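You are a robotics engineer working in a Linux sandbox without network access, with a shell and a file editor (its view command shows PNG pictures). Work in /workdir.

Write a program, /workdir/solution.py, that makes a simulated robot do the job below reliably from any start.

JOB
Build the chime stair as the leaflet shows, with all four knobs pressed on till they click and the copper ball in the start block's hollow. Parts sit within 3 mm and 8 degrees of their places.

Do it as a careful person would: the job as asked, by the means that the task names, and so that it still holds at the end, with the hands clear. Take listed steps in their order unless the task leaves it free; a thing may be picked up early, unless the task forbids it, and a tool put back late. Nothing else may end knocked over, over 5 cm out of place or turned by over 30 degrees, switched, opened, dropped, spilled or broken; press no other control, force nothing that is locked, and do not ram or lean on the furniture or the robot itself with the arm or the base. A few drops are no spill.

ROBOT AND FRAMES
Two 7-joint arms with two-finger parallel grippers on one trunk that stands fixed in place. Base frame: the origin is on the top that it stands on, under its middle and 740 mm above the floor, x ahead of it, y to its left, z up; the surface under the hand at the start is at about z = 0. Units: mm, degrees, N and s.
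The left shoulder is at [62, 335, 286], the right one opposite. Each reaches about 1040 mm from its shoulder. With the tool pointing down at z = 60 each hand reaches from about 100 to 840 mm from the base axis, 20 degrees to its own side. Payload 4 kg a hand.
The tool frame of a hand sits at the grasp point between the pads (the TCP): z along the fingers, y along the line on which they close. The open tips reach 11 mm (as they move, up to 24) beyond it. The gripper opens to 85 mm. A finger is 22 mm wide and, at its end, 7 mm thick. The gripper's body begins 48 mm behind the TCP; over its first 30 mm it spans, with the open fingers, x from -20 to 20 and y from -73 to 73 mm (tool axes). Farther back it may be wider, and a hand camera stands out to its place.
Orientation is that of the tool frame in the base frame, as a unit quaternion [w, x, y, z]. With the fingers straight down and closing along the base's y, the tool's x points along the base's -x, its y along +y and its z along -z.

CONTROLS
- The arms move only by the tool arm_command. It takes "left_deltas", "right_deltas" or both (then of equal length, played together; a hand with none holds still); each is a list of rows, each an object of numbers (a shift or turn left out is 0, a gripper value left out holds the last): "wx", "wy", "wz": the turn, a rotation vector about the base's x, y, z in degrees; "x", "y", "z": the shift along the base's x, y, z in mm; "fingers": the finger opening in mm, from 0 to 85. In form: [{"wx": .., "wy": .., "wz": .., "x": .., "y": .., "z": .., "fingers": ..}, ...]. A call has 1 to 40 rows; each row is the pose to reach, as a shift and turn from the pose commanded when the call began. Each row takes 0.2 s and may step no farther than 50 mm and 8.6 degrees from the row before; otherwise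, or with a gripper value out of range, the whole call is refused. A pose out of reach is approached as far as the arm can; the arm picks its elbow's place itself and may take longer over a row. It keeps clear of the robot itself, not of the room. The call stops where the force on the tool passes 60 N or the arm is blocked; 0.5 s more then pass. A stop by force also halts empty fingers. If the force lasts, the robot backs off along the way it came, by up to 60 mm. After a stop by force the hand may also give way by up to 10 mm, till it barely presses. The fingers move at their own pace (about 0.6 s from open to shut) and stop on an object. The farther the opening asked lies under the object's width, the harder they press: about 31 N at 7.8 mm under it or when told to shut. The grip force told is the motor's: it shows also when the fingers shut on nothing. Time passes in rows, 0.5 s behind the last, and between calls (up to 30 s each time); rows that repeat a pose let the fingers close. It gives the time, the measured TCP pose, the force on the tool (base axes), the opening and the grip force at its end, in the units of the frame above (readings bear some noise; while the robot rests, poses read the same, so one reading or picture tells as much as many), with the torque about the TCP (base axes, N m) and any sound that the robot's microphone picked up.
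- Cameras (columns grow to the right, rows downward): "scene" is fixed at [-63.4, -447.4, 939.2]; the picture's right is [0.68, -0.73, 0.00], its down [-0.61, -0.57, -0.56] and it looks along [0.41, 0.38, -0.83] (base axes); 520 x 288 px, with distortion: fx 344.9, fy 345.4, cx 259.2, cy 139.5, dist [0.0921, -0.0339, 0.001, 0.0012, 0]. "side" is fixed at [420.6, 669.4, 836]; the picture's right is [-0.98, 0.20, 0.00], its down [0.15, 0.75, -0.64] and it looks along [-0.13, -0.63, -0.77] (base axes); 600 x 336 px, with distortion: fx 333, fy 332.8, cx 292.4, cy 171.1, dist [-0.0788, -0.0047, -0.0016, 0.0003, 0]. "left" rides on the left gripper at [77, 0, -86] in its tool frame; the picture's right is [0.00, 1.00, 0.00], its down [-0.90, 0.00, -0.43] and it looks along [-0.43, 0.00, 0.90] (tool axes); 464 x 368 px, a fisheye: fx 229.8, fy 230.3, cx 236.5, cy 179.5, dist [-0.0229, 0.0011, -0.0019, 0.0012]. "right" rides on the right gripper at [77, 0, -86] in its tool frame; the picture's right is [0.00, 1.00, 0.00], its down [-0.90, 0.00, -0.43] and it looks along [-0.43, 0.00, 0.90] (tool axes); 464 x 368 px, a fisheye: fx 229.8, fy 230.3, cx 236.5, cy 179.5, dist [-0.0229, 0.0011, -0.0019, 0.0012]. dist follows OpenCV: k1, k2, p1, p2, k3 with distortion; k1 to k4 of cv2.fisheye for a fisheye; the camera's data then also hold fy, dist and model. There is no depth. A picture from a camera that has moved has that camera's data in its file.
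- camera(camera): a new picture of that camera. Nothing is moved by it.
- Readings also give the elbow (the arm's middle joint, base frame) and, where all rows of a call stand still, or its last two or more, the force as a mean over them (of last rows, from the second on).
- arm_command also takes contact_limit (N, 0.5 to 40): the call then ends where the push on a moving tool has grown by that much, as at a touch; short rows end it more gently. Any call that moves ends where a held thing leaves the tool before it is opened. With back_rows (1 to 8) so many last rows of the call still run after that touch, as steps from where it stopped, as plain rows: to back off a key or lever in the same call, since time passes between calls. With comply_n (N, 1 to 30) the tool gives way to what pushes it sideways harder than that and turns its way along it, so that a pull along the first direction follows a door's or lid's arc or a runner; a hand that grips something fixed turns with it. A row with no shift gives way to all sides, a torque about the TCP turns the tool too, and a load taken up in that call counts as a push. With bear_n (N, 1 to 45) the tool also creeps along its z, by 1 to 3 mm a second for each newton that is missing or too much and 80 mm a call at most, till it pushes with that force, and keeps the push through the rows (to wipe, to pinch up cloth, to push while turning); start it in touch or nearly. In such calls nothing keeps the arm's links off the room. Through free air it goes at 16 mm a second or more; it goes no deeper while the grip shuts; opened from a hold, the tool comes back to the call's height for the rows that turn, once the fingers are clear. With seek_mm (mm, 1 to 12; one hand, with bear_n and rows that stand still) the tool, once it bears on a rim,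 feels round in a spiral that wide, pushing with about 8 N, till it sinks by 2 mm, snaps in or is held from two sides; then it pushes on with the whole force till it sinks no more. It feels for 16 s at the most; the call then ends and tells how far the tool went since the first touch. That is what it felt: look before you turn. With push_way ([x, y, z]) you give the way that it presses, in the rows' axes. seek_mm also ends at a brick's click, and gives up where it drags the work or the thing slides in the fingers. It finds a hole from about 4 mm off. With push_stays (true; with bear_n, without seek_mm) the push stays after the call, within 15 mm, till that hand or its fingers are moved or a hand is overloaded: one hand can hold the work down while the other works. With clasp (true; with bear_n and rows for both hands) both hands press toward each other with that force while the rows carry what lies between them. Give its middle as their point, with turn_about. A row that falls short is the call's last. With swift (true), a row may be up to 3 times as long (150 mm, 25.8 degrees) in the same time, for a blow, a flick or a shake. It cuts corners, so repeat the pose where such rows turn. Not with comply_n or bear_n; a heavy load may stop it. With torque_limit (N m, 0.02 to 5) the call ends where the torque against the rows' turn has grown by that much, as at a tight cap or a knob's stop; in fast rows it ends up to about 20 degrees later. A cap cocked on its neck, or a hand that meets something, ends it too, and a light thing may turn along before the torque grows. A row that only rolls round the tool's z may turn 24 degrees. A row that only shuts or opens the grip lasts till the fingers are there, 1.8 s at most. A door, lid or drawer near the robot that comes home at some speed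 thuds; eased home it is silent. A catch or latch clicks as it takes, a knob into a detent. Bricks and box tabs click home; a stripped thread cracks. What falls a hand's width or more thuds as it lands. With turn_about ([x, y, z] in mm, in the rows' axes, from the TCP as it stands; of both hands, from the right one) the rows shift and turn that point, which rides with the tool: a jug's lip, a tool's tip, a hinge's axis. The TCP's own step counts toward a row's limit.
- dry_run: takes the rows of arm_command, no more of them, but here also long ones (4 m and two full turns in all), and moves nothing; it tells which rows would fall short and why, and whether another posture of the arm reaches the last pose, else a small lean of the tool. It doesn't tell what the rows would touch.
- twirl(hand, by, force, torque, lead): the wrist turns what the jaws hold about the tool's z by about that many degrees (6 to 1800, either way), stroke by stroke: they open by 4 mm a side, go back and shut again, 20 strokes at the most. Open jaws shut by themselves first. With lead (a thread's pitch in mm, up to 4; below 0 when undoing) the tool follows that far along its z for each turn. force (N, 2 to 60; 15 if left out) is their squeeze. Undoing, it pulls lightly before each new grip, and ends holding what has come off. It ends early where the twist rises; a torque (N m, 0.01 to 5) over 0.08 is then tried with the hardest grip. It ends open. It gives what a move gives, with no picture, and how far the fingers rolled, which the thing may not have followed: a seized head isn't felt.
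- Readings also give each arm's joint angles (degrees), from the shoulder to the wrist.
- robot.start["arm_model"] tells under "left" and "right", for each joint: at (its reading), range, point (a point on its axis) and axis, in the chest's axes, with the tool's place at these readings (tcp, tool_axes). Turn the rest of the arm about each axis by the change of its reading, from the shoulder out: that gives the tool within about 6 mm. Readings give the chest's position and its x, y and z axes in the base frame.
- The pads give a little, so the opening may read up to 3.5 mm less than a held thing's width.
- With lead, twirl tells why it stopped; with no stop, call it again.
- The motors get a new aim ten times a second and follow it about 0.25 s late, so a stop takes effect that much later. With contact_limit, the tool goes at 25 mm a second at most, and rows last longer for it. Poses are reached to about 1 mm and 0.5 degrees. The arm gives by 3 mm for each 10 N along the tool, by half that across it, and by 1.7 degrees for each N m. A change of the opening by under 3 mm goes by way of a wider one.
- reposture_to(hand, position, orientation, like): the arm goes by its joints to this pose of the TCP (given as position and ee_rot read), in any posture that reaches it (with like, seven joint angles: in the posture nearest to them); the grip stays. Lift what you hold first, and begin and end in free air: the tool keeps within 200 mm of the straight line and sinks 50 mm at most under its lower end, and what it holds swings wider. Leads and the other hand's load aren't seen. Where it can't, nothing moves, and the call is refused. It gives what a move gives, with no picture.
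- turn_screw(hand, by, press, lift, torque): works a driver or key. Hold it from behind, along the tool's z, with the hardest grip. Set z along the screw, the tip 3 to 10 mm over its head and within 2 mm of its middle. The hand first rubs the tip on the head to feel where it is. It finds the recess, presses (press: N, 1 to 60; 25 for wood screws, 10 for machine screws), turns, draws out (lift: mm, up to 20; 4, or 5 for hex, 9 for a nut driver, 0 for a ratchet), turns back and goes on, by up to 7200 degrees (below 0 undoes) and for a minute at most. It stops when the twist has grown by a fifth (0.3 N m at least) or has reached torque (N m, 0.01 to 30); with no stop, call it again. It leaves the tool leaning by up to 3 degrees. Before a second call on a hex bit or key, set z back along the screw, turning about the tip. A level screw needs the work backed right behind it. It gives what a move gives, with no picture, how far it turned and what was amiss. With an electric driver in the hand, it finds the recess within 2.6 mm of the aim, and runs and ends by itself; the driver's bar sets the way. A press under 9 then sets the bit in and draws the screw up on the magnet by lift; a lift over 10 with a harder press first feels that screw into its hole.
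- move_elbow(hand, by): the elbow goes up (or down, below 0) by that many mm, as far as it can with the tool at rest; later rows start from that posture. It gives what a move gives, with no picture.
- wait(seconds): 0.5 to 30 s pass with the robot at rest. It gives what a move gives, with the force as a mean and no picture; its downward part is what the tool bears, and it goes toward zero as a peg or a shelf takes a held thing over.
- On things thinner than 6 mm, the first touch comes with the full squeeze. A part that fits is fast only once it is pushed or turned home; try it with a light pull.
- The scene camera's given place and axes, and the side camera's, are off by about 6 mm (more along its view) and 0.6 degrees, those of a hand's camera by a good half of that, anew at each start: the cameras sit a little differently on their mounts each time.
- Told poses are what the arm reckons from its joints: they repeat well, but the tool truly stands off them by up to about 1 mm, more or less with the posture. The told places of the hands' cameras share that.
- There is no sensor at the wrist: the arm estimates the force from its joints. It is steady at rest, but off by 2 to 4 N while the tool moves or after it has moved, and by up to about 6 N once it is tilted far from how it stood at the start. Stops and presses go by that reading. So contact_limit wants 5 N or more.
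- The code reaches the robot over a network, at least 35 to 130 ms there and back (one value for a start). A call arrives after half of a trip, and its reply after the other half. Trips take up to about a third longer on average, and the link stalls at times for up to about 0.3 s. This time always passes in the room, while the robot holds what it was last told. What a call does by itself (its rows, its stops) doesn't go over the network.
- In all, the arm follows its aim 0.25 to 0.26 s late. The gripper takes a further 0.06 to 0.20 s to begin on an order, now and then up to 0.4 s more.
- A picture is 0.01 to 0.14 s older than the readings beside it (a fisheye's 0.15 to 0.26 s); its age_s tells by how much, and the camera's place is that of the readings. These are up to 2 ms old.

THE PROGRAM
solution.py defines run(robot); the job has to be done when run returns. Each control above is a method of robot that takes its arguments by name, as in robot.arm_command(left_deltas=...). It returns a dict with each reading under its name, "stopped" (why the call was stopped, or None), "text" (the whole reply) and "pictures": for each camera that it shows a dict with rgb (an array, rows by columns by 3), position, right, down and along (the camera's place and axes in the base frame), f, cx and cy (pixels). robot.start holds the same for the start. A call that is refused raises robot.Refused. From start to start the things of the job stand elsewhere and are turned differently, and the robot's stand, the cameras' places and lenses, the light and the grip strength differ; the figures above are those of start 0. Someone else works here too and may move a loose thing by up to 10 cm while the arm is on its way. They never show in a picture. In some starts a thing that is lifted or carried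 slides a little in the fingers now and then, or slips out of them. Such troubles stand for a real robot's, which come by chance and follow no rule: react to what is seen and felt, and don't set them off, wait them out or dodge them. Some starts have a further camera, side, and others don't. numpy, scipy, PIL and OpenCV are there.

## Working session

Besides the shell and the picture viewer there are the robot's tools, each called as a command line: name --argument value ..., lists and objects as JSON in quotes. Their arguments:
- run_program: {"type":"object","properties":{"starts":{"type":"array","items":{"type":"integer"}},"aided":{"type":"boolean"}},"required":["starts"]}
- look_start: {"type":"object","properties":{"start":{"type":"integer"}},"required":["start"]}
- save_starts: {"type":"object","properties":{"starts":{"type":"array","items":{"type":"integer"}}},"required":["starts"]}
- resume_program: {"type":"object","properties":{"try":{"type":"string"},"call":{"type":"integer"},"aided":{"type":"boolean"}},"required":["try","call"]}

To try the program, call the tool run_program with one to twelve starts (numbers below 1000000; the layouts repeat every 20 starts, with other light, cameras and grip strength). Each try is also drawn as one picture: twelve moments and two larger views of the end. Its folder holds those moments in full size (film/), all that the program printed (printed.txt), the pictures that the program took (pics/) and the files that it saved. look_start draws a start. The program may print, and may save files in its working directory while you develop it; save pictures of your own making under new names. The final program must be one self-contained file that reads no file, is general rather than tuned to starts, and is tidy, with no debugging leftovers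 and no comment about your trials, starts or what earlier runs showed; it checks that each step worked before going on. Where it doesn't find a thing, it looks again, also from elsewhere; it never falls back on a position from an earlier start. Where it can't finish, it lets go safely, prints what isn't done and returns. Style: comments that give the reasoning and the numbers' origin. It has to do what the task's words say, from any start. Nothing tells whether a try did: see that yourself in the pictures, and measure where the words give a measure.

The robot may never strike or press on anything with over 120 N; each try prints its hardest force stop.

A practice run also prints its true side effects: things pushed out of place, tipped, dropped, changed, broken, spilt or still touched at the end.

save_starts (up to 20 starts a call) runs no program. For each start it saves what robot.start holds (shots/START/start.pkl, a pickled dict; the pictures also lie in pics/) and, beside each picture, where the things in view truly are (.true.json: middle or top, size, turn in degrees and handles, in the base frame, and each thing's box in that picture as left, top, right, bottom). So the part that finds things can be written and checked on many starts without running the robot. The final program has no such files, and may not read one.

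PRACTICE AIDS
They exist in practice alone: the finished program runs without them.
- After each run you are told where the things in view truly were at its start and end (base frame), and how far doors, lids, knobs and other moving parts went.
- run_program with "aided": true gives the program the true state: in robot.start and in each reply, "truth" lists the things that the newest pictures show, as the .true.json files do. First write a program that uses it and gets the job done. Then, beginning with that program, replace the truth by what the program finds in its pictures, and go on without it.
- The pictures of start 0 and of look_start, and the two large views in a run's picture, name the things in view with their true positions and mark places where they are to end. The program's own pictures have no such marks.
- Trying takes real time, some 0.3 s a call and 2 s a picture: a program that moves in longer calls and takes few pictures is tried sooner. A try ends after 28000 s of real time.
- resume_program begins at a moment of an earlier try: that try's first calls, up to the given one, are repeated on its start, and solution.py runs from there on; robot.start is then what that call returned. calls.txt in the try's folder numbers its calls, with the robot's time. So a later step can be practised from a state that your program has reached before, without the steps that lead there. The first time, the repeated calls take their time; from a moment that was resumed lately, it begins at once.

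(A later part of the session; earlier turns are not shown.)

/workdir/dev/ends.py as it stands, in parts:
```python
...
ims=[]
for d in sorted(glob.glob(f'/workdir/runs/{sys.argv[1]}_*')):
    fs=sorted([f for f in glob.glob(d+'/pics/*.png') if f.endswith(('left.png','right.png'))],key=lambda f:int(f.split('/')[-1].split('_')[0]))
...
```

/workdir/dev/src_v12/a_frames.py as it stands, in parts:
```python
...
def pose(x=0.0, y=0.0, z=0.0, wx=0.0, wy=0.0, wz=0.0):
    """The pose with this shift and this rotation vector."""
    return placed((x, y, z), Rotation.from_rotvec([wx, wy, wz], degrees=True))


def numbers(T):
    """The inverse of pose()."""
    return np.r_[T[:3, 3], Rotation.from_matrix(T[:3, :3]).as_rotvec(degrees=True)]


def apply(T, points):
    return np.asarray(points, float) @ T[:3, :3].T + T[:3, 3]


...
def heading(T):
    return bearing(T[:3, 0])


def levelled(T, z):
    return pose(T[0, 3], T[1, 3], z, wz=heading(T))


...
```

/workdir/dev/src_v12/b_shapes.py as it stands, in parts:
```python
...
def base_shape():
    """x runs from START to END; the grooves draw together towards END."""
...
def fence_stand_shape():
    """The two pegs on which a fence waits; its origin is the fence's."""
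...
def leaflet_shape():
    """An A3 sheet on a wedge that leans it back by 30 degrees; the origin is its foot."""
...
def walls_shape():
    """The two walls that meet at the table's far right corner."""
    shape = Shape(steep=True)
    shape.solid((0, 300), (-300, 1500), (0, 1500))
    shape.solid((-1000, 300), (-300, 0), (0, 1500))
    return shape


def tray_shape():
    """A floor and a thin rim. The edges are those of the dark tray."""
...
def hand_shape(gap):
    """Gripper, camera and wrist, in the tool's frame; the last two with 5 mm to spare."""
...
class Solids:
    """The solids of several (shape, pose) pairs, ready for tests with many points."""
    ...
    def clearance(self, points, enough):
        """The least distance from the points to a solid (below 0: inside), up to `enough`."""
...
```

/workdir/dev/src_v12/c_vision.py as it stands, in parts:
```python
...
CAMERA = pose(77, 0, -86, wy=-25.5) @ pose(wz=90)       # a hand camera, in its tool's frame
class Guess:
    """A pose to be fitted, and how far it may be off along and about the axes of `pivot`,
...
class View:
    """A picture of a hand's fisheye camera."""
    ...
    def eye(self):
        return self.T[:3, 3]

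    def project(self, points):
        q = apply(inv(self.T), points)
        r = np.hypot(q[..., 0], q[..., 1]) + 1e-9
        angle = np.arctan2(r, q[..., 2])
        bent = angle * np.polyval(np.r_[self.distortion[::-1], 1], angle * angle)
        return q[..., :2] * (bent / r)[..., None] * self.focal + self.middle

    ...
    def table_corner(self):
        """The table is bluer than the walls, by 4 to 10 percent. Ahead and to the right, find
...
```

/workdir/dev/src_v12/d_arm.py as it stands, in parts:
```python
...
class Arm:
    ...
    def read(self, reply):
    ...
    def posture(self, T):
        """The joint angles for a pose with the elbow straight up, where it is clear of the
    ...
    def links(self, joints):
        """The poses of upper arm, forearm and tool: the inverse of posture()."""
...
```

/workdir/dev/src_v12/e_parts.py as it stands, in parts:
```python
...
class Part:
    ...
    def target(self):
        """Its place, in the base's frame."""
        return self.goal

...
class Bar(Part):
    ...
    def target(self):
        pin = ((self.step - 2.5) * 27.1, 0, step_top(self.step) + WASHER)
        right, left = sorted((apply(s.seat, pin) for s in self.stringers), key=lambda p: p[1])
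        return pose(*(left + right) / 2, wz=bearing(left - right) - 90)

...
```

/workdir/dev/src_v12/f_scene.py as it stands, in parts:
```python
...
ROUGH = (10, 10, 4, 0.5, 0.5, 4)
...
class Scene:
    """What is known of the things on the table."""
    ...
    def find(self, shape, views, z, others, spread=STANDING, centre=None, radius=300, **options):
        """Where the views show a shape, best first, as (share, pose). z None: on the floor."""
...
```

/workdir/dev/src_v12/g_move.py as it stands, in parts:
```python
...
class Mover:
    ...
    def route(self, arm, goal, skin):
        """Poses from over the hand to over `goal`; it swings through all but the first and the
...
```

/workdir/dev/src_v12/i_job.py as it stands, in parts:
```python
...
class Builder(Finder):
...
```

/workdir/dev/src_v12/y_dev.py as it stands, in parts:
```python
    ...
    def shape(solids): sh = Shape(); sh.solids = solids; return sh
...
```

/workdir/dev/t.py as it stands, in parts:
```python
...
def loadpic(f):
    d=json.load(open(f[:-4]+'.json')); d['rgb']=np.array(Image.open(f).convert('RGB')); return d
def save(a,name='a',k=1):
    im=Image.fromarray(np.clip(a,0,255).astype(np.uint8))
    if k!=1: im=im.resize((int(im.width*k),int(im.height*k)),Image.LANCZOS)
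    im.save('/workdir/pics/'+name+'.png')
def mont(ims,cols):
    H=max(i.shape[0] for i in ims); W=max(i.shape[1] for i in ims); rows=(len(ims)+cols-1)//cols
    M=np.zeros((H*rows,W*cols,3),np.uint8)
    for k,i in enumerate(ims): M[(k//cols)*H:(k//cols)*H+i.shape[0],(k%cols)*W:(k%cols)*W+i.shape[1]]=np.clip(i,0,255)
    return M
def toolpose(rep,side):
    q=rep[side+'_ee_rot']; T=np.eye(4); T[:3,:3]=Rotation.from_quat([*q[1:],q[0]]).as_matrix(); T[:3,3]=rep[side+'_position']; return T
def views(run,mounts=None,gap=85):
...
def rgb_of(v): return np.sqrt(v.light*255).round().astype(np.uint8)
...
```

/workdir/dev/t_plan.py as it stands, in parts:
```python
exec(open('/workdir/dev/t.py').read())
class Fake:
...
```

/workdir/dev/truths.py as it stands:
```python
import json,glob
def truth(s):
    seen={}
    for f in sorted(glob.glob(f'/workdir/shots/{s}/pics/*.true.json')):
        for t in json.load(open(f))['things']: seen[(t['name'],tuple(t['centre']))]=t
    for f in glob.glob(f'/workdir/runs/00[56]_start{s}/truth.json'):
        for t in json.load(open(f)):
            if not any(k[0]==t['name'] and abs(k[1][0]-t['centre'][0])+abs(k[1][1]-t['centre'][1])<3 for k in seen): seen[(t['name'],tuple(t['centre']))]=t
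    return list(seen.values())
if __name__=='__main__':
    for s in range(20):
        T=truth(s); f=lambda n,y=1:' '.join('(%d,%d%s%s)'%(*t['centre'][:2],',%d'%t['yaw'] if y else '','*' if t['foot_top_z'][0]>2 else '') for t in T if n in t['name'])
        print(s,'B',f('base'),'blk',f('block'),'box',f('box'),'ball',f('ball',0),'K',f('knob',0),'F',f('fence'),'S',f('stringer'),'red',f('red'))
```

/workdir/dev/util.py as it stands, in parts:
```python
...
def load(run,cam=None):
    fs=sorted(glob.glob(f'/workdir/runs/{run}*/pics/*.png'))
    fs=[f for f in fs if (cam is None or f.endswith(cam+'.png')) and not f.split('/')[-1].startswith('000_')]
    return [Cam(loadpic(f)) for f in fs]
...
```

```bash
cd /workdir && cat dev/t_plan.py; cat > /tmp/r.py <<'E'
exec(open('/workdir/dev/t.py').read())
DEV['log']=sys.stdout; DEV['offline']=True
class R:
    start=pickle.load(open('/workdir/shots/123/start.pkl','rb'))
    Refused=Exception
b=Builder(R); s=b.scene
vs=views('021_start123')
print([v.file[-14:] for v in vs[:4]])
first=vs[:2]
s.base=levelled(s.find(base_shape(),first,0,s.fixtures,ROUGH,centre=(300,0))[0][1],0); print(numbers(s.base))
leaf=leaflet_shape(); f=s.find(leaf,first,0,s.fixtures,ROUGH,centre=(520,50),yaws=(0,)); print([(a,numbers(T)) for a,T in f])
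s.fixtures.append((leaf,levelled(f[0][1],0)))
s.corner=vs[2].table_corner(); print(numbers(s.corner)); s.fixtures.append((walls_shape(),s.corner))
pickle.dump((s.base,s.fixtures[2][1],s.corner),open('/tmp/s123.pkl','wb'))
for v in vs:
    if v.file.endswith(('630_right.png','643_right.png')): print(v.file[-14:],numbers(v.tool),heading(v.tool)); pickle.dump(v.tool,open('/tmp/'+v.file[-13:-4]+'.pkl','wb'))
E
python3 /tmp/r.py
```

```text
exec(open('/workdir/dev/t.py').read())
class Fake:
    def __init__(s,k): s.start=pickle.load(open(f'/workdir/shots/{k}/start.pkl','rb'))
def setup(k):
    b=Builder(Fake(k)); sc=b.scene; T=truth(k); used=[]
    at=lambda t,z:pose(*t['centre'][:2],z,wz=t['yaw'])
    get=lambda n:[t for t in T if n in t['name']]
    sc.base=at(get('base')[0],0); f=get('fence'); mid=pose(*(np.array(f[0]['centre'][:2])+f[1]['centre'][:2])/2,wz=f[0]['yaw'])
    sc.trays.append((tray_shape(),mid@pose(0,-89.5))); y0={8:50,18:50}.get(k,f[0]['centre'][1]+310); x0=683 if k in(5,6,8,18) else 733
    sc.corner=pose(x0,y0-633); sc.fixtures+=[(walls_shape(),sc.corner)]
    cal=pickle.load(open('/workdir/dev/cal.pkl','rb')); sc.fixtures.append((leaflet_shape(),levelled(cal[k][3],0) if k in cal else pose(x0-195,y0)))
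    s=get('stringer'); sc.trays.append((pale_tray_shape(),pose(*(np.array(s[0]['centre'][:2])+s[1]['centre'][:2])/2,wz=s[0]['yaw'])@pose(0,-88.5)))
    for p in sc.parts:
        for t in get(p.name.replace(' bar',' chime')):
            if not any(t is u for u in used):
                used.append(t); p.T=at(t,p.waits_at or sc.floor(at(t,0)))
                if isinstance(p,Fence): sc.fixtures.append((fence_stand_shape(),p.T))
                break
    return b
if __name__=='__main__':
  for k in [int(a) for a in sys.argv[1:]]:
    b=setup(k); out=[]; t0=time.time()
    for p in b.scene.parts:
        if p.T is not None:
            t=time.time(); tag=''
            try:
                p.last_seen=p.T; pl=Planner(b,p).plan(); T=pl.place; pl.arm.parked=False; b.other(pl.arm).parked=True
                if T is not None: tag='D(%d,%d)'%tuple(T[:2,3])
            except Trouble as e: out.append(p.name+' FAIL '+str(e)); pl=None
            if pl:
                lean=round(math.degrees(math.acos(np.clip(-pl.take.T[2,2],-1,1))))
                if tag or pl.cost>3.5 or lean and not isinstance(p,Bar): out.append('%s %s%.0f%s%s%s%s'%(p.name,pl.arm.side[0],pl.cost,' lean%d'%lean if lean else '',pl.take.tag if isinstance(p,Round) else '',tag,' %.0fs'%(time.time()-t) if time.time()-t>3 else ''))
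        p.takes=[(None,None,p.T)]; p.seat=p.target(); p.T=None
    print(k,'%.0fs'%(time.time()-t0),' | '.join(out),flush=True)
   #0 t0/0 l [376.4  -7.  266.8] F [0. 0. 0.] gap 85.3 q [ 52  23   8  85  -3  72 136]  
   #0 t0/0 r [ 524.  -415.7  293.2] F [0. 0. 0.] gap 85.3 q [  25   31   60   81  -26   83 -146]  
['s/005_left.png', '/007_right.png', '/011_right.png', 's/015_left.png']
find [((0.87), [244.8, 26.3, 5.9], 178.2), ((0.71), [258.4, 26.7, 5.1], 177.9), ((0.59), [227.8, 26.9, 10.2], 177.8)] next [(0.5)]
[244.81  26.31   0.     0.     0.   178.2 ]
find [((0.54), [535.3, -14.8, 4.5], -1.0), ((0.53), [536.7, -220.9, 0.3], 1.3)] next [(0.43)]
[(np.float64(0.5402298850574713), array([535.27, -14.76,   4.5 ,  -1.09,   0.02,  -0.99])), (np.float64(0.5290908712206963), array([ 536.72, -220.92,    0.34,   -0.01,   -0.01,    1.32]))]
[ 730. -635.    0.    0.    0.    0.]
/630_right.png [ 578.83 -290.17   49.99 -179.75   -8.16   -0.12] 5.198065841502501
/643_right.png [ 336.05   10.35  171.52 -155.73  -89.93    0.17] 60.01439310938099
```

```bash
cd /workdir && cat > /tmp/r2.py <<'E'
exec(open('/workdir/dev/t_plan.py').read().split("if __name__")[0])
DEV['log']=sys.stdout; DEV['offline']=True
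class R:
    start=pickle.load(open('/workdir/shots/123/start.pkl','rb'))
    Refused=Exception
def make(leafT):
    b=Builder(R); s=b.scene
    base,leaf,corner=pickle.load(open('/tmp/s123.pkl','rb'))
    s.base=pose(238,30,wz=177.7); s.corner=corner
    s.fixtures+=[(leaflet_shape(),leaf if leafT is None else leafT),(walls_shape(),corner)]
    s.trays.append((tray_shape(),pose(454,-310,wz=-90)@pose(0,-89.5)))
    for y in (427,481): s.fixtures.append((fence_stand_shape(),pose(y,-310,s.parts[11].waits_at,wz=-90)))
    for p in s.parts[:-3]: p.seat=p.target()
    return b
if __name__=='__main__':
  for leafT in (None,pose(538,0)):
    b=make(leafT); s=b.scene; arm=b.right; p=s.parts[-3]
    T0=pickle.load(open('/tmp/630_right.pkl','rb')); T1=pickle.load(open('/tmp/643_right.pkl','rb'))
    arm.T=T0.copy(); arm.T[2,3]=30; arm.gap=14; arm.parked=False; p.held=inv(arm.T)@pose(*arm.T[:2,3],16); arm.load=p
    sk=np.vstack([hand_shape(14).skin,apply(p.held,p.shape.skin)])
    r=b.route(arm,T1,sk)
    L=Solids([(leaflet_shape(),pose(538,0))])
    J=[arm.posture(T) for T in r[:-1]]
    for a,c in zip(J,J[1:]):
        for q in np.linspace(a,c,6,endpoint=False):
            T=arm.links(q)[2]; print(T[:3,3].round(),round(heading(T)),round(L.clearance(apply(T,sk),60),1),end=' | ')
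        print()
E
python3 /tmp/r2.py; awk '$1>=585 && $1<=593' runs/021_start123/calls.txt; sed -n 311,368p src/b_shapes.py
```

```text
   #0 t0/0 l [376.4  -7.  266.8] F [0. 0. 0.] gap 85.3 q [ 52  23   8  85  -3  72 136]  
   #0 t0/0 r [ 524.  -415.7  293.2] F [0. 0. 0.] gap 85.3 q [  25   31   60   81  -26   83 -146]  
route 168522 [[579, -290, 139], [542, -300, 139], [503, -309, 55], [461, -316, 55], [418, -323, 121], [428, -241, 121], [419, -155, 121], [388, -69, 172], [336, 10, 172]]
[ 579. -290.  139.] 5 37.4 | [ 573. -292.  139.] 6 42.9 | [ 567. -294.  139.] 7 43.4 | [ 561. -295.  139.] 9 43.4 | [ 555. -297.  139.] 10 44.2 | [ 548. -298.  139.] 11 45.8 | 
[ 542. -300.  139.] 12 48.1 | [ 537. -301.  124.] 13 46.6 | [ 531. -303.  109.] 14 45.6 | [ 525. -304.   95.] 15 44.9 | [ 518. -306.   81.] 17 44.6 | [ 511. -307.   68.] 18 44.6 | 
[ 503. -309.   55.] 19 45.0 | [ 496. -310.   55.] 20 48.2 | [ 489. -311.   55.] 21 52.2 | [ 482. -313.   55.] 22 56.8 | [ 475. -314.   55.] 23 60 | [ 468. -315.   55.] 25 60 | 
[ 461. -316.   55.] 26 60 | [ 455. -317.   67.] 27 60 | [ 448. -319.   78.] 28 60 | [ 441. -320.   90.] 29 60 | [ 434. -321.  100.] 30 60 | [ 426. -322.  111.] 31 60 | 
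[ 418. -323.  121.] 33 60 | [ 421. -310.  121.] 34 60 | [ 424. -296.  121.] 35 60 | [ 426. -283.  121.] 36 60 | [ 427. -269.  121.] 37 60 | [ 428. -255.  121.] 38 60 | 
[ 428. -241.  121.] 39 60 | [ 428. -227.  121.] 41 60 | [ 427. -212.  121.] 42 60 | [ 426. -198.  121.] 43 60 | [ 424. -184.  121.] 44 60 | [ 422. -169.  121.] 45 60 | 
[ 419. -155.  121.] 46 60 | [ 415. -140.  129.] 47 60 | [ 411. -125.  138.] 49 60 | [ 407. -111.  146.] 50 60 | [401. -97. 154.] 51 60 | [395. -83. 163.] 52 60 | 
[388. -69. 172.] 53 60 | [381. -55. 172.] 54 60 | [373. -42. 172.] 55 60 | [365. -28. 172.] 57 60 | [356. -15. 172.] 58 60 | [346.  -2. 172.] 59 60 | 
   #0 t0/0 l [376.4  -7.  266.8] F [0. 0. 0.] gap 85.3 q [ 52  23   8  85  -3  72 136]  
   #0 t0/0 r [ 524.  -415.7  293.2] F [0. 0. 0.] gap 85.3 q [  25   31   60   81  -26   83 -146]  
route 156454 [[579, -290, 168], [532, -228, 168], [476, -179, 133], [415, -144, 121], [397, -90, 132], [371, -38, 172], [336, 10, 172]]
[ 579. -290.  168.] 5 44.1 | [ 572. -279.  168.] 7 31.5 | [ 564. -268.  168.] 8 23.3 | [ 557. -258.  168.] 10 23.9 | [ 549. -248.  168.] 11 29.8 | [ 540. -238.  168.] 13 35.1 | 
[ 532. -228.  168.] 14 39.9 | [ 524. -219.  162.] 16 41.5 | [ 515. -210.  156.] 17 45.5 | [ 506. -202.  150.] 19 50.7 | [ 496. -194.  144.] 20 56.2 | [ 487. -186.  139.] 22 60 | 
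[ 476. -179.  133.] 23 60 | [ 467. -172.  131.] 25 60 | [ 457. -166.  129.] 27 60 | [ 446. -160.  127.] 28 60 | [ 436. -154.  125.] 30 60 | [ 426. -149.  123.] 31 60 | 
[ 415. -144.  121.] 33 60 | [ 413. -135.  123.] 34 60 | [ 410. -126.  125.] 36 60 | [ 407. -117.  127.] 37 60 | [ 404. -108.  129.] 39 60 | [401. -99. 130.] 40 60 | 
[397. -90. 132.] 42 60 | [394. -81. 139.] 43 60 | [390. -72. 145.] 45 60 | [386. -63. 152.] 46 60 | [381. -55. 158.] 48 60 | [376. -46. 165.] 49 60 | 
[371. -38. 172.] 51 60 | [366. -30. 172.] 52 60 | [360. -22. 172.] 54 60 | [354. -13. 172.] 55 60 | [349.  -5. 172.] 57 60 | [342.   3. 172.] 58 60 | 
585 1096.7 s arm_command
586 1097.8 s reposture_to
587 1099.1 s reposture_to
588 1100.2 s reposture_to
589 1101.6 s reposture_to
590 1102.7 s reposture_to
591 1103.9 s reposture_to
592 1105.0 s wait
593 1105.4 s camera


def tray_shape():
    """A floor and a thin rim. The edges are those of the dark tray."""
    shape, a, b = Shape(period=180), 143, 148.5
    shape.rectangle(pose(z=TRAY_RIM), a, b, DARK, OUTLINE, inset=6, spacing=8)
    shape.solid((-a, a), (-b, b), (0, TRAY_FLOOR))
    for angle, far, half in ((0, a, b), (90, b, a), (180, a, b), (270, b, a)):
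        side = pose(wz=angle)
        foot = apply(side, [(far, 6 - half, 0), (far, half - 6, 0)])
        shape.line(*foot, side[:3, 0], -Z, DARK, OUTLINE, 8)
        shape.solid((far - 3, far), (-half, half), (0, TRAY_RIM), side)
    return shape


def pale_tray_shape():
    """It has two rails for the bars, and two pairs of clips for each stringer."""
    shape = tray_shape()
    for y in (-82, -41):
        shape.solid((-140, 140), (y - 3, y + 3), (0, RAILS))
    for x, y, s in itertools.product((-55, 55), (CLIPS - 27, CLIPS + 27), (-1, 1)):
        shape.solid((x - 10, x + 10), (y + 6.5 * s, y + 9.5 * s), (0, 12))
    return shape


def table_shape():
    shape = Shape()
    shape.solid((-200, 1200), (-1200, 1200), (-100, 0))
    return shape


def mounts_shape():
    """The robot's trunk with its pole, and the columns of the two arms."""
    shape = Shape(steep=True)
    shape.drum(0, 0, 54, 0, 140)
    shape.drum(-10, 0, 35, 0, 900)
    for y in (-330, 330):
        shape.drum(60, y, 54, 0, 340)
    return shape


def link_shape(length):
    """A link is 46 in radius; the rest is the room that one arm leaves the other."""
    shape = Shape()
    shape.drum(0, 0, 100, -60, length + 60)
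    return shape


def idle_hand_shape():
    """All that a hand and its camera take up, and 35 to spare."""
    shape = Shape()
    shape.drum(0, 0, 135, -365, 25)
    return shape


def tip_reach(gap):
    """How far the finger tips stand beyond the TCP: they swing on links 57 mm long."""
    return math.sqrt(57.15 ** 2 - (gap / 2 - 5.2) ** 2) - 32.8
```

```bash
cd /workdir && grep -n "def find" -A42 src/f_scene.py | head -90; grep -n "def sweep" -A45 src/c_vision.py; cat > /tmp/r3.py <<'E'
exec(open('/workdir/dev/t.py').read())
cal=pickle.load(open('/workdir/dev/cal.pkl','rb'))
for k in sorted(cal): print(k,numbers(cal[k][2])[[0,1,5]],numbers(cal[k][3])[[0,1,5]])
vs=views('021_start123'); base,leaf,corner=pickle.load(open('/tmp/s123.pkl','rb'))
ims=[]
for v in vs:
    if v.file.endswith(('005_left.png','007_right.png','015_left.png','019_left.png','627_right.png','032_right.png')):
        im=cv2.resize(rgb_of(v),None,fx=1.1,fy=1.1)
        for T,c in ((leaf,(255,0,0)),(pose(538,0),(0,255,255))):
            sh=leaflet_shape(); P=apply(T@pose(wy=-60)@pose(148.5),np.vstack([np.linspace(a,b,30) for a,b in (((-148.5,-210,0),(-148.5,210,0)),((-148.5,210,0),(148.5,210,0)),((148.5,210,0),(148.5,-210,0)),((148.5,-210,0),(-148.5,-210,0)))]))
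            for p in v.project(P): cv2.circle(im,tuple(np.round(p*1.1).astype(int).tolist()),1,c,-1)
        ims.append(im)
save(mont(ims,3))
E
python3 /tmp/r3.py
```

```text
104:    def find(self, shape, views, z, others, spread=STANDING, centre=None, radius=300, **options):
105-        """Where the views show a shape, best first, as (share, pose). z None: on the floor."""
106-        found, tried, thorough = [], [], 'yaws' not in options
107-        for view in views:
108-            middle = view.tool[:2, 3] if centre is None else centre
109-            for T in view.sweep(shape, middle, radius, 2 if z is None else z, **options):
110-                if all(apart(T, other) > 3 for other in tried):
111-                    tried.append(T)
112-                    start = levelled(T, self.floor(T) if z is None else z)
113-                    found.append(self.refit(shape, start, views, others, spread, thorough))
114-        found.sort(key=lambda entry: -entry[0])
115-        distinct = []
116-        for share, T in found:
117-            if share > SEEN and all(apart(T, other) > 12 for _, other in distinct):
118-                distinct.append((share, T))
119-        note('find', [(round(s, 2), numbers(T)[:3].round(1).tolist(), round(heading(T), 1)) for s, T in distinct[:6]], 'next', [round(s, 2) for s, _ in found if s <= SEEN][:1])  #DBG
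120-        return distinct
121-
122-    def spot(self, part, views, **where):
123-        """Look in these views for a part, and for those of its twins that aren't known yet.
124-        A long shape matches in many places along one part, so more places are tried for it."""
125-        twins = [p for p in self.parts if p.name == part.name and p.T is None and p.seat is None]
126-        twins.sort(key=lambda p: p is not part)
127-        keep = 3 + len(twins) * (1 if part.shape.long is None else 4)
128-        note('spot', part.name)  #DBG
129-        for z in dict.fromkeys([part.waits_at, None]):
130-            for share, T in self.find(part.shape, views, z, self.everything(), keep=keep, **where):
131-                if twins and self.has_room(twins[0], T) and not self.is_ruled_out(part, T, share):
132-                    twin = twins.pop(0)
133-                    flipped = part.shape.period == 180 and T[:2, 0] @ twin.last_seen[:2, 0] < 0
134-                    twin.T, twin.sure = T @ pose(wz=180 * flipped), share > SURE
135-                    if isinstance(part, Fence) and z:
136-                        self.fixtures.append((fence_stand_shape(), T))
137-            if part.T is not None:
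138-                return True
139-        return False
140-
141-    def has_room(self, part, T):
142-        """A part can't reach into other things by more than the errors of measuring. This is
143-        also what tells a knob from the foot of a fence's peg, which looks just like one."""
144-        solids, skin = Solids(self.everything(part)), apply(T, part.shape.skin)
145-        core = solids.clearance(skin.mean(0)[None], 5)
146-        return solids.clearance(skin, 0) > -3 and core > max(part.core, 1)
176:    def sweep(self, shape, centre, radius, z, yaws=None, keep=4, reverse=-1.0):
177-        """Slide and turn a shape's level edges over the plane at height z, within a square
178-        round `centre`. Gives the poses that match best. A step the wrong way counts `reverse`."""
179-        edges = shape.turned_to(Z, Z)
180-        edges = edges[(edges[:, 5] > 0.05) & (edges[:, 8] < 0.3) | (edges[:, 8] < -0.95)]
181-        edges = edges[::1 + len(edges) // 260]
182-        size = norm(edges[:, :2], axis=1).max()
183-        cell = float(np.clip(size / 20, 1.5, 4))
184-        cells, rim = 2 * int(radius / cell) + 1, int(size / cell) + 2
185-        ticks = (np.arange(cells + 2 * rim) - rim - cells // 2) * cell
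186-        gx, gy = np.meshgrid(centre[0] + ticks, centre[1] + ticks)
187-        # An edge at the foot of a side shows on the camera's side, like a crease at its top.
188-        foot = edges[:, 8] < -0.95
189-        normals = np.where(foot[:, None], edges[:, 3:5], edges[:, 6:8])
190-        kinds = np.where(foot, CREASE, edges[:, 12])
191-        slopes, answers = {}, {}
192-
193-        def answer(level, tint, kind, sector):
194-            """Real part: the step in this direction. Imaginary part: whether it is in view."""
195-            if (level, tint) not in slopes:
196-                pixels = self.project(np.dstack([gx, gy, np.full_like(gx, z + level)]))
197-                image = self.sample(self.log @ np.float32(tint), pixels)
198-                slopes[level, tint] = (np.gradient(cv2.GaussianBlur(image, (0, 0), 0.8)),
199-                                       self.sample(self.free, pixels, cv2.INTER_NEAREST) > 0)
200-            if (level, tint, kind, sector) not in answers:
201-                (dy, dx), free = slopes[level, tint]
202-                nx, ny, _ = spoke(sector * 22.5)
203-                free = free & (kind * (nx * (self.eye[0] - gx) + ny * (self.eye[1] - gy)) >= 0)
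204-                step = np.tanh(-(nx * dx + ny * dy) / 0.08)
205-                step = np.maximum(step, -reverse * step)
206-                answers[level, tint, kind, sector] = (free * (step + 1j)).astype(np.complex64)
207-            return answers[level, tint, kind, sector]
208-
209-        if yaws is None:
210-            yaws = np.arange(0, max(shape.period, 1), min(10, 80 * cell / size))
211-        keys = [(4 * round(e[2] / 4), tuple(e[9:12]), kind) for e, kind in zip(edges, kinds)]
212-        best, best_yaw = np.full((cells, cells), -1.0), np.zeros((cells, cells))
213-        for yaw in yaws:
214-            places = (apply(pose(wz=yaw), edges[:, :3]) / cell).round().astype(int) + rim
215-            sectors = np.round((np.degrees(np.arctan2(*normals.T[::-1])) + yaw) / 22.5) % 16
216-            total = np.zeros((cells, cells), np.complex64)
217-            for (i, j, _), key, sector in zip(places, keys, sectors):
218-                total += answer(*key, sector)[j:j + cells, i:i + cells]
219-            score = total.real / (total.imag + 0.2 * len(edges))
220-            best_yaw[score > best] = yaw
221-            best = np.maximum(best, score)
0 [324.63  -6.91 -85.23] [538.92  10.95   0.55]
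1 [326.35  -6.89 -91.05] [538.4  -13.26  -0.61]
2 [ 241.15   12.95 -179.63] [541.52 -56.55  -0.4 ]
3 [238.35  30.93 177.54] [536.26 -16.43   1.56]
4 [ 319.83 -104.68  -89.9 ] [533.33 -73.72  -0.72]
5 [269.91 -54.95 -89.95] [485.01 -48.08  -1.59]
7 [344.67 -25.88 177.41] [534.21 -21.42  -0.35]
8 [218.48  92.27  -3.69] [483.48  22.88   1.56]
9 [228.66 100.78 149.87] [531.25  97.01   0.69]
10 [330.82 197.26 -93.42] [537.13 194.     0.95]
13 [230.18  18.77   1.33] [535.66  79.53  -0.85]
16 [240.42  98.66 174.39] [539.61 113.24   0.2 ]
17 [ 362.09 -117.66  149.  ] [ 531.2  -107.01   -0.28]
18 [306.57  51.39 -26.48] [492.86  20.     0.28]
19 [ 340.96 -110.13  -90.72] [ 530.31 -104.28   -0.42]
```

View /workdir/pics/a.png

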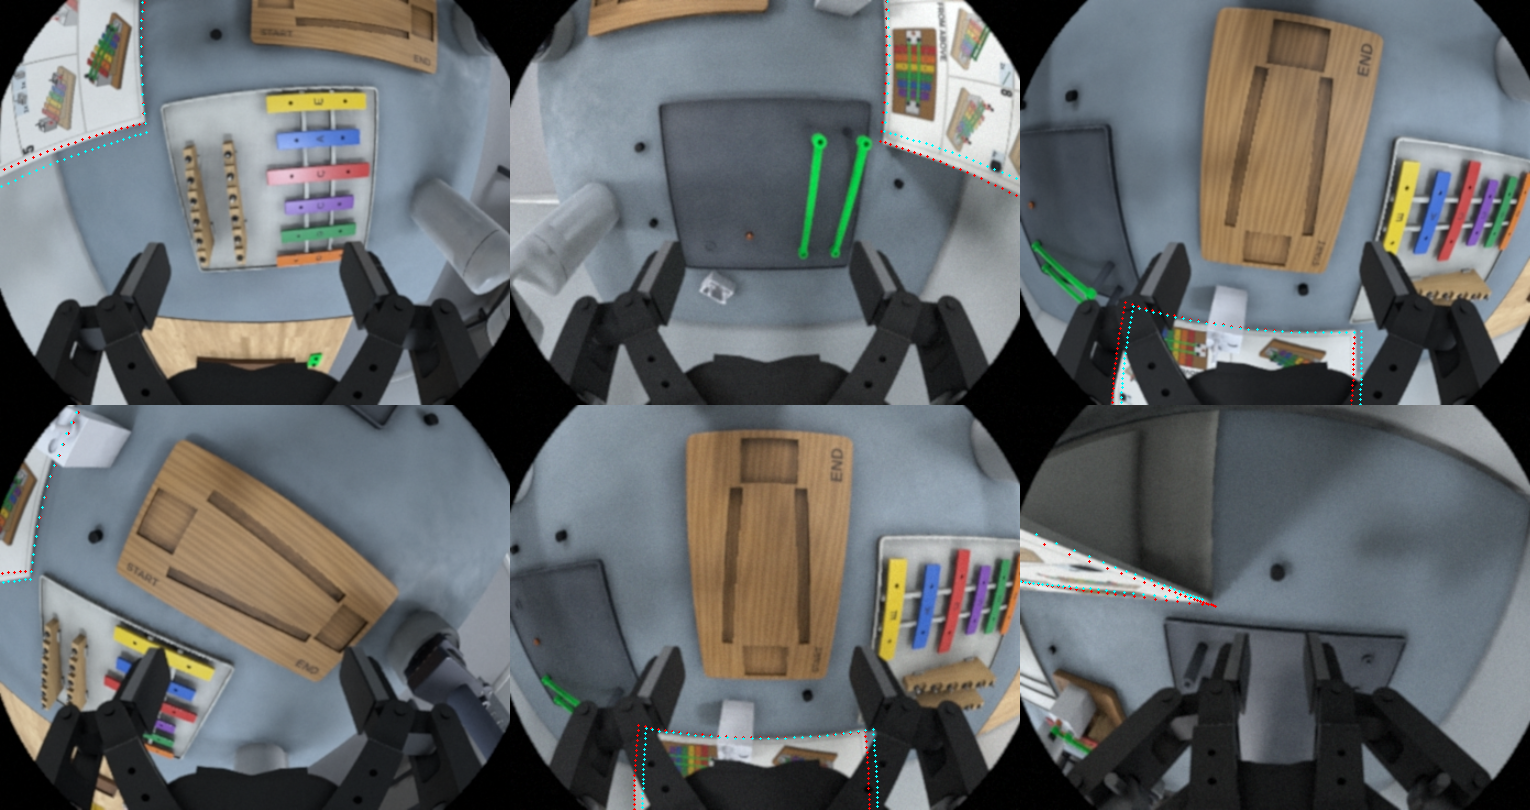

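```bash
cd /workdir; sed -n 82,103p src/f_scene.py; sed -n 1,175p src/c_vision.py | grep -n "class View" -A70 | head -120; sed -n 222,290p src/c_vision.py; cat > /tmp/r4.py <<'E'
exec(open('/workdir/dev/t.py').read())
cal=pickle.load(open('/workdir/dev/cal.pkl','rb'))
import os
def survey_views(run,n=12):
    fs=[f for f in sorted(glob.glob(f'/workdir/runs/{run}/pics/0[0-5]*.png')) if not f.split('/')[-1].startswith('000_') and f.endswith(('left.png','right.png'))][:n]
    mounts={s:Guess(np.eye(4),[4]*3+[.5]*3) for s in ('left','right')}; out=[]
    for f in fs:
        p=loadpic(f); s=f.split('_')[-1][:-4]; A=np.array([p['right'],p['down'],p['along']]).T
        v=View(p,p['position']-A@CAMERA[:3,:3].T@CAMERA[:3,3],mounts[s],85.2); v.side=s; v.file=f; out.append(v)
    return out
if __name__=='__main__':
  for d in sorted(glob.glob(f'/workdir/runs/{sys.argv[1]}_*')):
    run=d.split('/')[-1]; k=int(run.split('start')[1])%20
    vs=survey_views(run,2); s=Scene(); leaf=leaflet_shape()
    f=s.find(leaf,vs,0,s.fixtures,ROUGH,centre=(520,50),yaws=(0,))
    print(run,numbers(cal[k][3])[:2].round() if k in cal else '',[(round(float(a),2),numbers(T)[[0,1,5]].round().tolist()) for a,T in f],flush=True)
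E
(python3 /tmp/r4.py 021 > /tmp/o1 &  python3 /tmp/r4.py 019 > /tmp/o2; wait); cat /tmp/o1 /tmp/o2
```

```text
                z = self.floor(spot)
                places += [raised(spot, z) @ pose(wz=yaw) @ rest for yaw, points in skins.items()
                           if relief.under(points + spot[:3, 3]).max() < z + 0.5]
        return places

    def refit(self, shape, T, views, others, spread=STANDING, thorough=False):
        """Fit a shape from T; gives (share, pose). To be thorough, try also what a sweep might
        mistake for it: its quarter turns and, if it is long, shifts along its length."""
        def trial(start):
            guess = Guess(start, spread, inv(start) @ pose(*apply(start, shape.middle)))
            share, = fit(views, [(shape, guess)], others, reaches=(6, 4, 2.5, 1.5))
            if shape.black or shape.hue is not None:
                share *= max(view.colour_match(shape, guess.T) for view in views)
            return share, guess.T

        turns = range(90, shape.period * thorough, 90)
        best = max([trial(T), *(trial(T @ pose(wz=turn)) for turn in turns)], key=by_first)
        if thorough and shape.long is not None and SEEN - 0.15 < best[0]:
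            shifts = [best[1] @ pose(*far * shape.long) for far in (-28, -19, -10, 10, 19, 28)]
            best = max([best, *map(trial, shifts)], key=by_first)
        return best

23:class View:
24-    """A picture of a hand's fisheye camera."""
25-
26-    def __init__(self, picture, tcp, mount, gap):
27-        self.focal = np.array([picture['f'], picture['fy']])
28-        self.middle = np.array([picture['cx'], picture['cy']])
29-        self.distortion = np.array(picture['dist'], float)
30-        # The camera's axes are told more finely than the tool's; the place is the tool's.
31-        axes = np.array([picture['right'], picture['down'], picture['along']]).T
32-        self.tool = placed(tcp, Rotation.from_matrix(axes @ CAMERA[:3, :3].T))
33-        self.mount = mount                  # how the camera truly sits, against its told place
34-        self.error = Guess(np.eye(4), [0.4] * 3 + [0.08] * 3)       # the arm's own error here
35-        rgb = np.asarray(picture['rgb'], np.float32)
36-        self.light = rgb * rgb / 255        # blurred edges are even-sided only in linear light
37-        self.log = np.log(rgb + 8)          # steps in this don't depend on lamp or colour cast
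38-        self.free = self.free_area(gap)
39-
40-    @property
41-    def T(self):
42-        return self.tool @ CAMERA @ self.error.T @ self.mount.T
43-
44-    @property
45-    def eye(self):
46-        return self.T[:3, 3]
47-
48-    def project(self, points):
49-        q = apply(inv(self.T), points)
50-        r = np.hypot(q[..., 0], q[..., 1]) + 1e-9
51-        angle = np.arctan2(r, q[..., 2])
52-        bent = angle * np.polyval(np.r_[self.distortion[::-1], 1], angle * angle)
53-        return q[..., :2] * (bent / r)[..., None] * self.focal + self.middle
54-
55-    def free_area(self, gap):
56-        """The pixels inside the lens's circle that don't show the hand itself."""
57-        free = np.zeros(self.log.shape[:2], np.uint8)
58-        cv2.circle(free, tuple(int(v) for v in self.middle), int(1.05 * self.focal[0]), 1, -1)
59-        free[:3] = free[-3:] = free[:, :3] = free[:, -3:] = 0
60-        corners = np.array(list(itertools.product((-1, 0, 1), repeat=3)))
61-        for T, half in hand_shape(round(gap)).solids[:9]:
62-            pixels = self.project(apply(self.tool @ T, corners * half))
63-            cv2.fillConvexPoly(free, cv2.convexHull(pixels.round().astype(np.int32)), 0)
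64-        return cv2.erode(free, np.ones((7, 7), np.uint8))
65-
66-    def sample(self, image, pixels, mode=cv2.INTER_LINEAR):
67-        if not pixels.size:
68-            return np.zeros(pixels.shape[:2] + image.shape[2:])
69-        return cv2.remap(image, pixels.astype(np.float32), None, mode)
70-
71-    def shows(self, points):
72-        pixels = self.project(np.reshape(points, (-1, 1, 3)))
73-        return self.sample(self.free, pixels, cv2.INTER_NEAREST)[:, 0] > 0
74-
75-    def colour_match(self, shape, T):
76-        """How well a shape's middle has the colour it should, from 0 to 1. Glare falsifies a
77-        colour, so the dimmer points are asked."""
78-        points = apply(T, shape.middle + 0.7 * (shape.skin - shape.middle))
79-        points = points[self.shows(points)]
80-        if len(points) < len(shape.skin) / 4:
81-            return 0.0
82-        rgb = np.sqrt(self.sample(self.light, self.project(points[:, None]))[:, 0] * 255)
83-        value = rgb.max(1)
84-        if shape.black:         # a knob has under half of the picture's usual brightness
85-            usual = math.exp(np.median(self.log.max(2)[self.free > 0]))
86-            return np.interp((np.percentile(value, 15) + 8) / usual, (0.5, 0.7), (1, 0))
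87-        dim = np.median(rgb[value <= np.median(value)], axis=0)
88-        miss = wrap(cv2.cvtColor(dim[None, None], cv2.COLOR_RGB2HSV)[0, 0, 0] - shape.hue)
89-        # Red, orange and yellow lie only 25 degrees apart.
90-        return math.exp(-(miss / (22 if shape.hue < 90 else 60)) ** 4)
91-
92-    def shade(self, points, T, others):
93-        """How dark some points of a level face show, if the face is at T; None unless all of it
        found = []
        for _ in range(keep):
            j, i = np.unravel_index(best.argmax(), best.shape)
            if best[j, i] > 0.15:
                found.append(pose(gx[0, i + rim], gy[j + rim, 0], z, wz=best_yaw[j, i]))
            cv2.circle(best, (int(i), int(j)), int(min(size + 3, 20) / cell), -1, -1)
        return found


def fit(views, things, others=(), reaches=(5, 3, 2, 1.5), calibrate=False):
    """Move the guesses in `things`, a list of (shape, Guess), until their edges lie on those
    in the views: robust Gauss-Newton, with a search that narrows from round to round.
    `others` are (shape, pose) pairs that may stand in the way. With `calibrate`, the camera's
    mount and the arm's error in each view are fitted too.
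    Gives for each thing the share of its visible edge points that were met; a thing of which
    little is in view gets a low share."""
    guesses = [guess for _, guess in things]
    if calibrate:
        guesses += [view.error for view in views] + list({view.mount for view in views})
    column = {guess: 6 * k for k, guess in enumerate(guesses)}
    # Blur and shadows make a thing look a little fatter or leaner than it is, which must not be
    # taken for its distance. So each gets one more unknown: that growth, of 0.3 pixels or so.
    # The ball mirrors what is round it, and loses up to 1.5 pixels on the white block.
    growth = np.zeros(len(things))
    leeway = [1.0 if isinstance(shape, Sphere) else 0.3 for shape, _ in things]
    stiffness = np.concatenate([*(guess.spread for guess in guesses), leeway]) ** -2.0
    for reach in reaches:
        slopes, offsets, weights, owners = [], [], [], []
        for k, (shape, guess) in enumerate(things):
            rest = Solids([*others, *((s, g.T) for s, g in things if g is not guess)])
            for view in views:
                points, normal, offset, weight = view.find_edges(
                    shape, guess.T, rest, reach, growth[k])
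                pixels = view.project(points)
                pull = np.stack([((view.project(points + 0.1 * axis) - pixels) * normal).sum(1)
                                 for axis in (X, Y, Z)], 1) / 0.1
                slope = np.zeros((len(points), len(stiffness)))
                slope[:, k - len(things)] = 1
                for link, T, sign in ((guess, guess.frame, 1), (view.error, view.T, -1),
                                      (view.mount, view.T, -1)):
                    if link in column:
                        lever = np.radians(np.cross(points - T[:3, 3], pull))
                        slope[:, column[link]:column[link] + 6] = sign * np.hstack(
                            [pull @ T[:3, :3], lever @ T[:3, :3]])
                slopes.append(slope)
                offsets.append(offset)
                weights.append(weight)
                owners.append(np.full(len(points), k))
        J, offset, weight, owner = map(np.concatenate, (slopes, offsets, weights, owners))
        strayed = np.concatenate([*(guess.strayed() for guess in guesses), growth])
        step, miss = np.zeros(len(stiffness)), offset * 0
        for _ in range(8):
            # Neighbouring points share their errors, so each counts as good to 0.7 pixels only.
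            trust = weight / (1 + (miss / max(0.4, reach / 5)) ** 2) / 0.7 ** 2
            step = np.linalg.solve(J.T @ (J * trust[:, None]) + np.diag(stiffness),
                                   J.T @ (trust * offset) - stiffness * strayed)
            miss = offset - J @ step
        for guess in guesses:
            guess.frame = guess.frame @ pose(*step[column[guess]:column[guess] + 6])
        growth += step[-len(things):]
    met = np.minimum(2 * weight, 1) * (np.abs(miss) < 0.8)
    return [met[owner == k].sum() / ((owner == k).sum() + np.clip(len(shape.edges) / 20, 8, 15))
            for k, (shape, _) in enumerate(things)]


021_start112  [(0.84, [549.0, -10.0, 0.0]), (0.78, [588.0, -17.0, 0.0])]
021_start113 [536.  80.] [(0.76, [561.0, 83.0, -2.0]), (0.62, [540.0, 239.0, -1.0]), (0.57, [575.0, 85.0, -1.0]), (0.53, [539.0, 187.0, -1.0])]
021_start114  [(0.87, [541.0, -57.0, 0.0]), (0.56, [531.0, -185.0, -0.0]), (0.54, [592.0, -57.0, -0.0]), (0.54, [531.0, -162.0, -0.0]), (0.51, [648.0, -56.0, 0.0])]
021_start115  [(0.84, [535.0, 98.0, -1.0]), (0.67, [527.0, 210.0, -0.0]), (0.63, [526.0, 187.0, -0.0]), (0.61, [527.0, 235.0, -0.0]), (0.6, [527.0, -189.0, -1.0]), (0.5, [527.0, -221.0, -1.0])]
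021_start116 [540. 113.] [(0.84, [550.0, 116.0, -0.0]), (0.72, [538.0, 196.0, 1.0]), (0.72, [537.0, 216.0, 1.0]), (0.65, [537.0, 278.0, 1.0]), (0.59, [526.0, -189.0, -1.0]), (0.51, [525.0, -225.0, -1.0]), (0.51, [525.0, -205.0, -1.0])]
021_start117 [ 531. -107.] [(0.91, [536.0, -111.0, -0.0]), (0.75, [536.0, -221.0, -0.0]), (0.74, [536.0, -197.0, -0.0]), (0.64, [536.0, -180.0, -0.0]), (0.61, [750.0, 344.0, -1.0]), (0.6, [748.0, 315.0, -2.0])]
021_start118 [493.  20.] [(0.85, [508.0, 24.0, -0.0]), (0.64, [522.0, 24.0, 1.0]), (0.55, [568.0, 33.0, 2.0]), (0.53, [773.0, 84.0, 4.0])]
021_start119 [ 530. -104.] [(0.86, [535.0, -104.0, 0.0]), (0.68, [529.0, -226.0, -0.0]), (0.67, [529.0, -190.0, -0.0]), (0.61, [752.0, 351.0, -1.0]), (0.57, [752.0, 326.0, -1.0]), (0.54, [584.0, -111.0, -1.0]), (0.51, [529.0, -170.0, -0.0])]
021_start120 [539.  11.] [(0.84, [546.0, 14.0, -0.0]), (0.57, [585.0, 9.0, -0.0]), (0.54, [541.0, 189.0, -0.0])]
021_start121 [538. -13.] [(0.91, [540.0, -10.0, -1.0]), (0.58, [537.0, -217.0, -1.0]), (0.51, [637.0, 1.0, -0.0])]
021_start122 [542. -57.] [(0.84, [550.0, -59.0, 0.0]), (0.75, [758.0, 346.0, -1.0]), (0.61, [538.0, -217.0, -1.0]), (0.55, [538.0, -187.0, -1.0])]
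021_start123 [536. -16.] [(0.54, [535.0, -15.0, -1.0]), (0.53, [537.0, -221.0, 1.0])]
019_start100 [539.  11.] [(0.85, [535.0, 11.0, 0.0]), (0.52, [538.0, 181.0, 0.0])]
019_start101 [538. -13.] [(0.91, [531.0, -19.0, -0.0]), (0.52, [531.0, -221.0, -1.0])]
019_start102 [542. -57.] [(0.84, [557.0, -60.0, -0.0]), (0.58, [544.0, -217.0, -0.0]), (0.58, [544.0, -193.0, -0.0]), (0.56, [583.0, -61.0, -3.0]), (0.52, [608.0, -61.0, -0.0])]
019_start103 [536. -16.] [(0.91, [532.0, -14.0, 2.0]), (0.54, [541.0, -225.0, 1.0])]
019_start104 [533. -74.] [(0.89, [527.0, -72.0, -1.0]), (0.7, [739.0, 326.0, -1.0]), (0.68, [526.0, -225.0, -0.0]), (0.68, [526.0, -201.0, -0.0])]
019_start105 [485. -48.] [(0.74, [491.0, -50.0, -0.0]), (0.63, [532.0, -49.0, -1.0]), (0.62, [485.0, -209.0, -1.0]), (0.54, [485.0, -240.0, -1.0])]
019_start106  [(0.83, [473.0, -56.0, 0.0]), (0.69, [706.0, 351.0, -0.0]), (0.61, [520.0, -55.0, -1.0]), (0.53, [470.0, -165.0, 0.0])]
019_start107 [534. -21.] [(0.91, [530.0, -21.0, -0.0]), (0.58, [531.0, -222.0, -0.0]), (0.56, [225.0, 344.0, -1.0])]
019_start108 [483.  23.] [(0.85, [492.0, 25.0, 1.0]), (0.54, [453.0, -219.0, 1.0]), (0.54, [571.0, 46.0, 1.0])]
019_start109 [531.  97.] [(0.88, [531.0, 93.0, 0.0]), (0.67, [533.0, 222.0, 0.0]), (0.62, [533.0, 265.0, 0.0]), (0.62, [533.0, 184.0, 0.0]), (0.59, [513.0, -177.0, -0.0])]
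019_start110 [537. 194.] [(0.82, [535.0, 196.0, 1.0]), (0.82, [535.0, 220.0, 1.0]), (0.81, [534.0, 302.0, 1.0]), (0.67, [535.0, 178.0, 1.0]), (0.56, [520.0, -176.0, -0.0]), (0.53, [520.0, -225.0, -0.0]), (0.5, [520.0, -188.0, -1.0])]
019_start111  [(0.82, [534.0, 217.0, 0.0]), (0.8, [534.0, 305.0, 0.0]), (0.69, [535.0, 187.0, 0.0]), (0.6, [535.0, 169.0, 0.0]), (0.54, [522.0, -189.0, -1.0]), (0.54, [522.0, -221.0, -0.0])]
```

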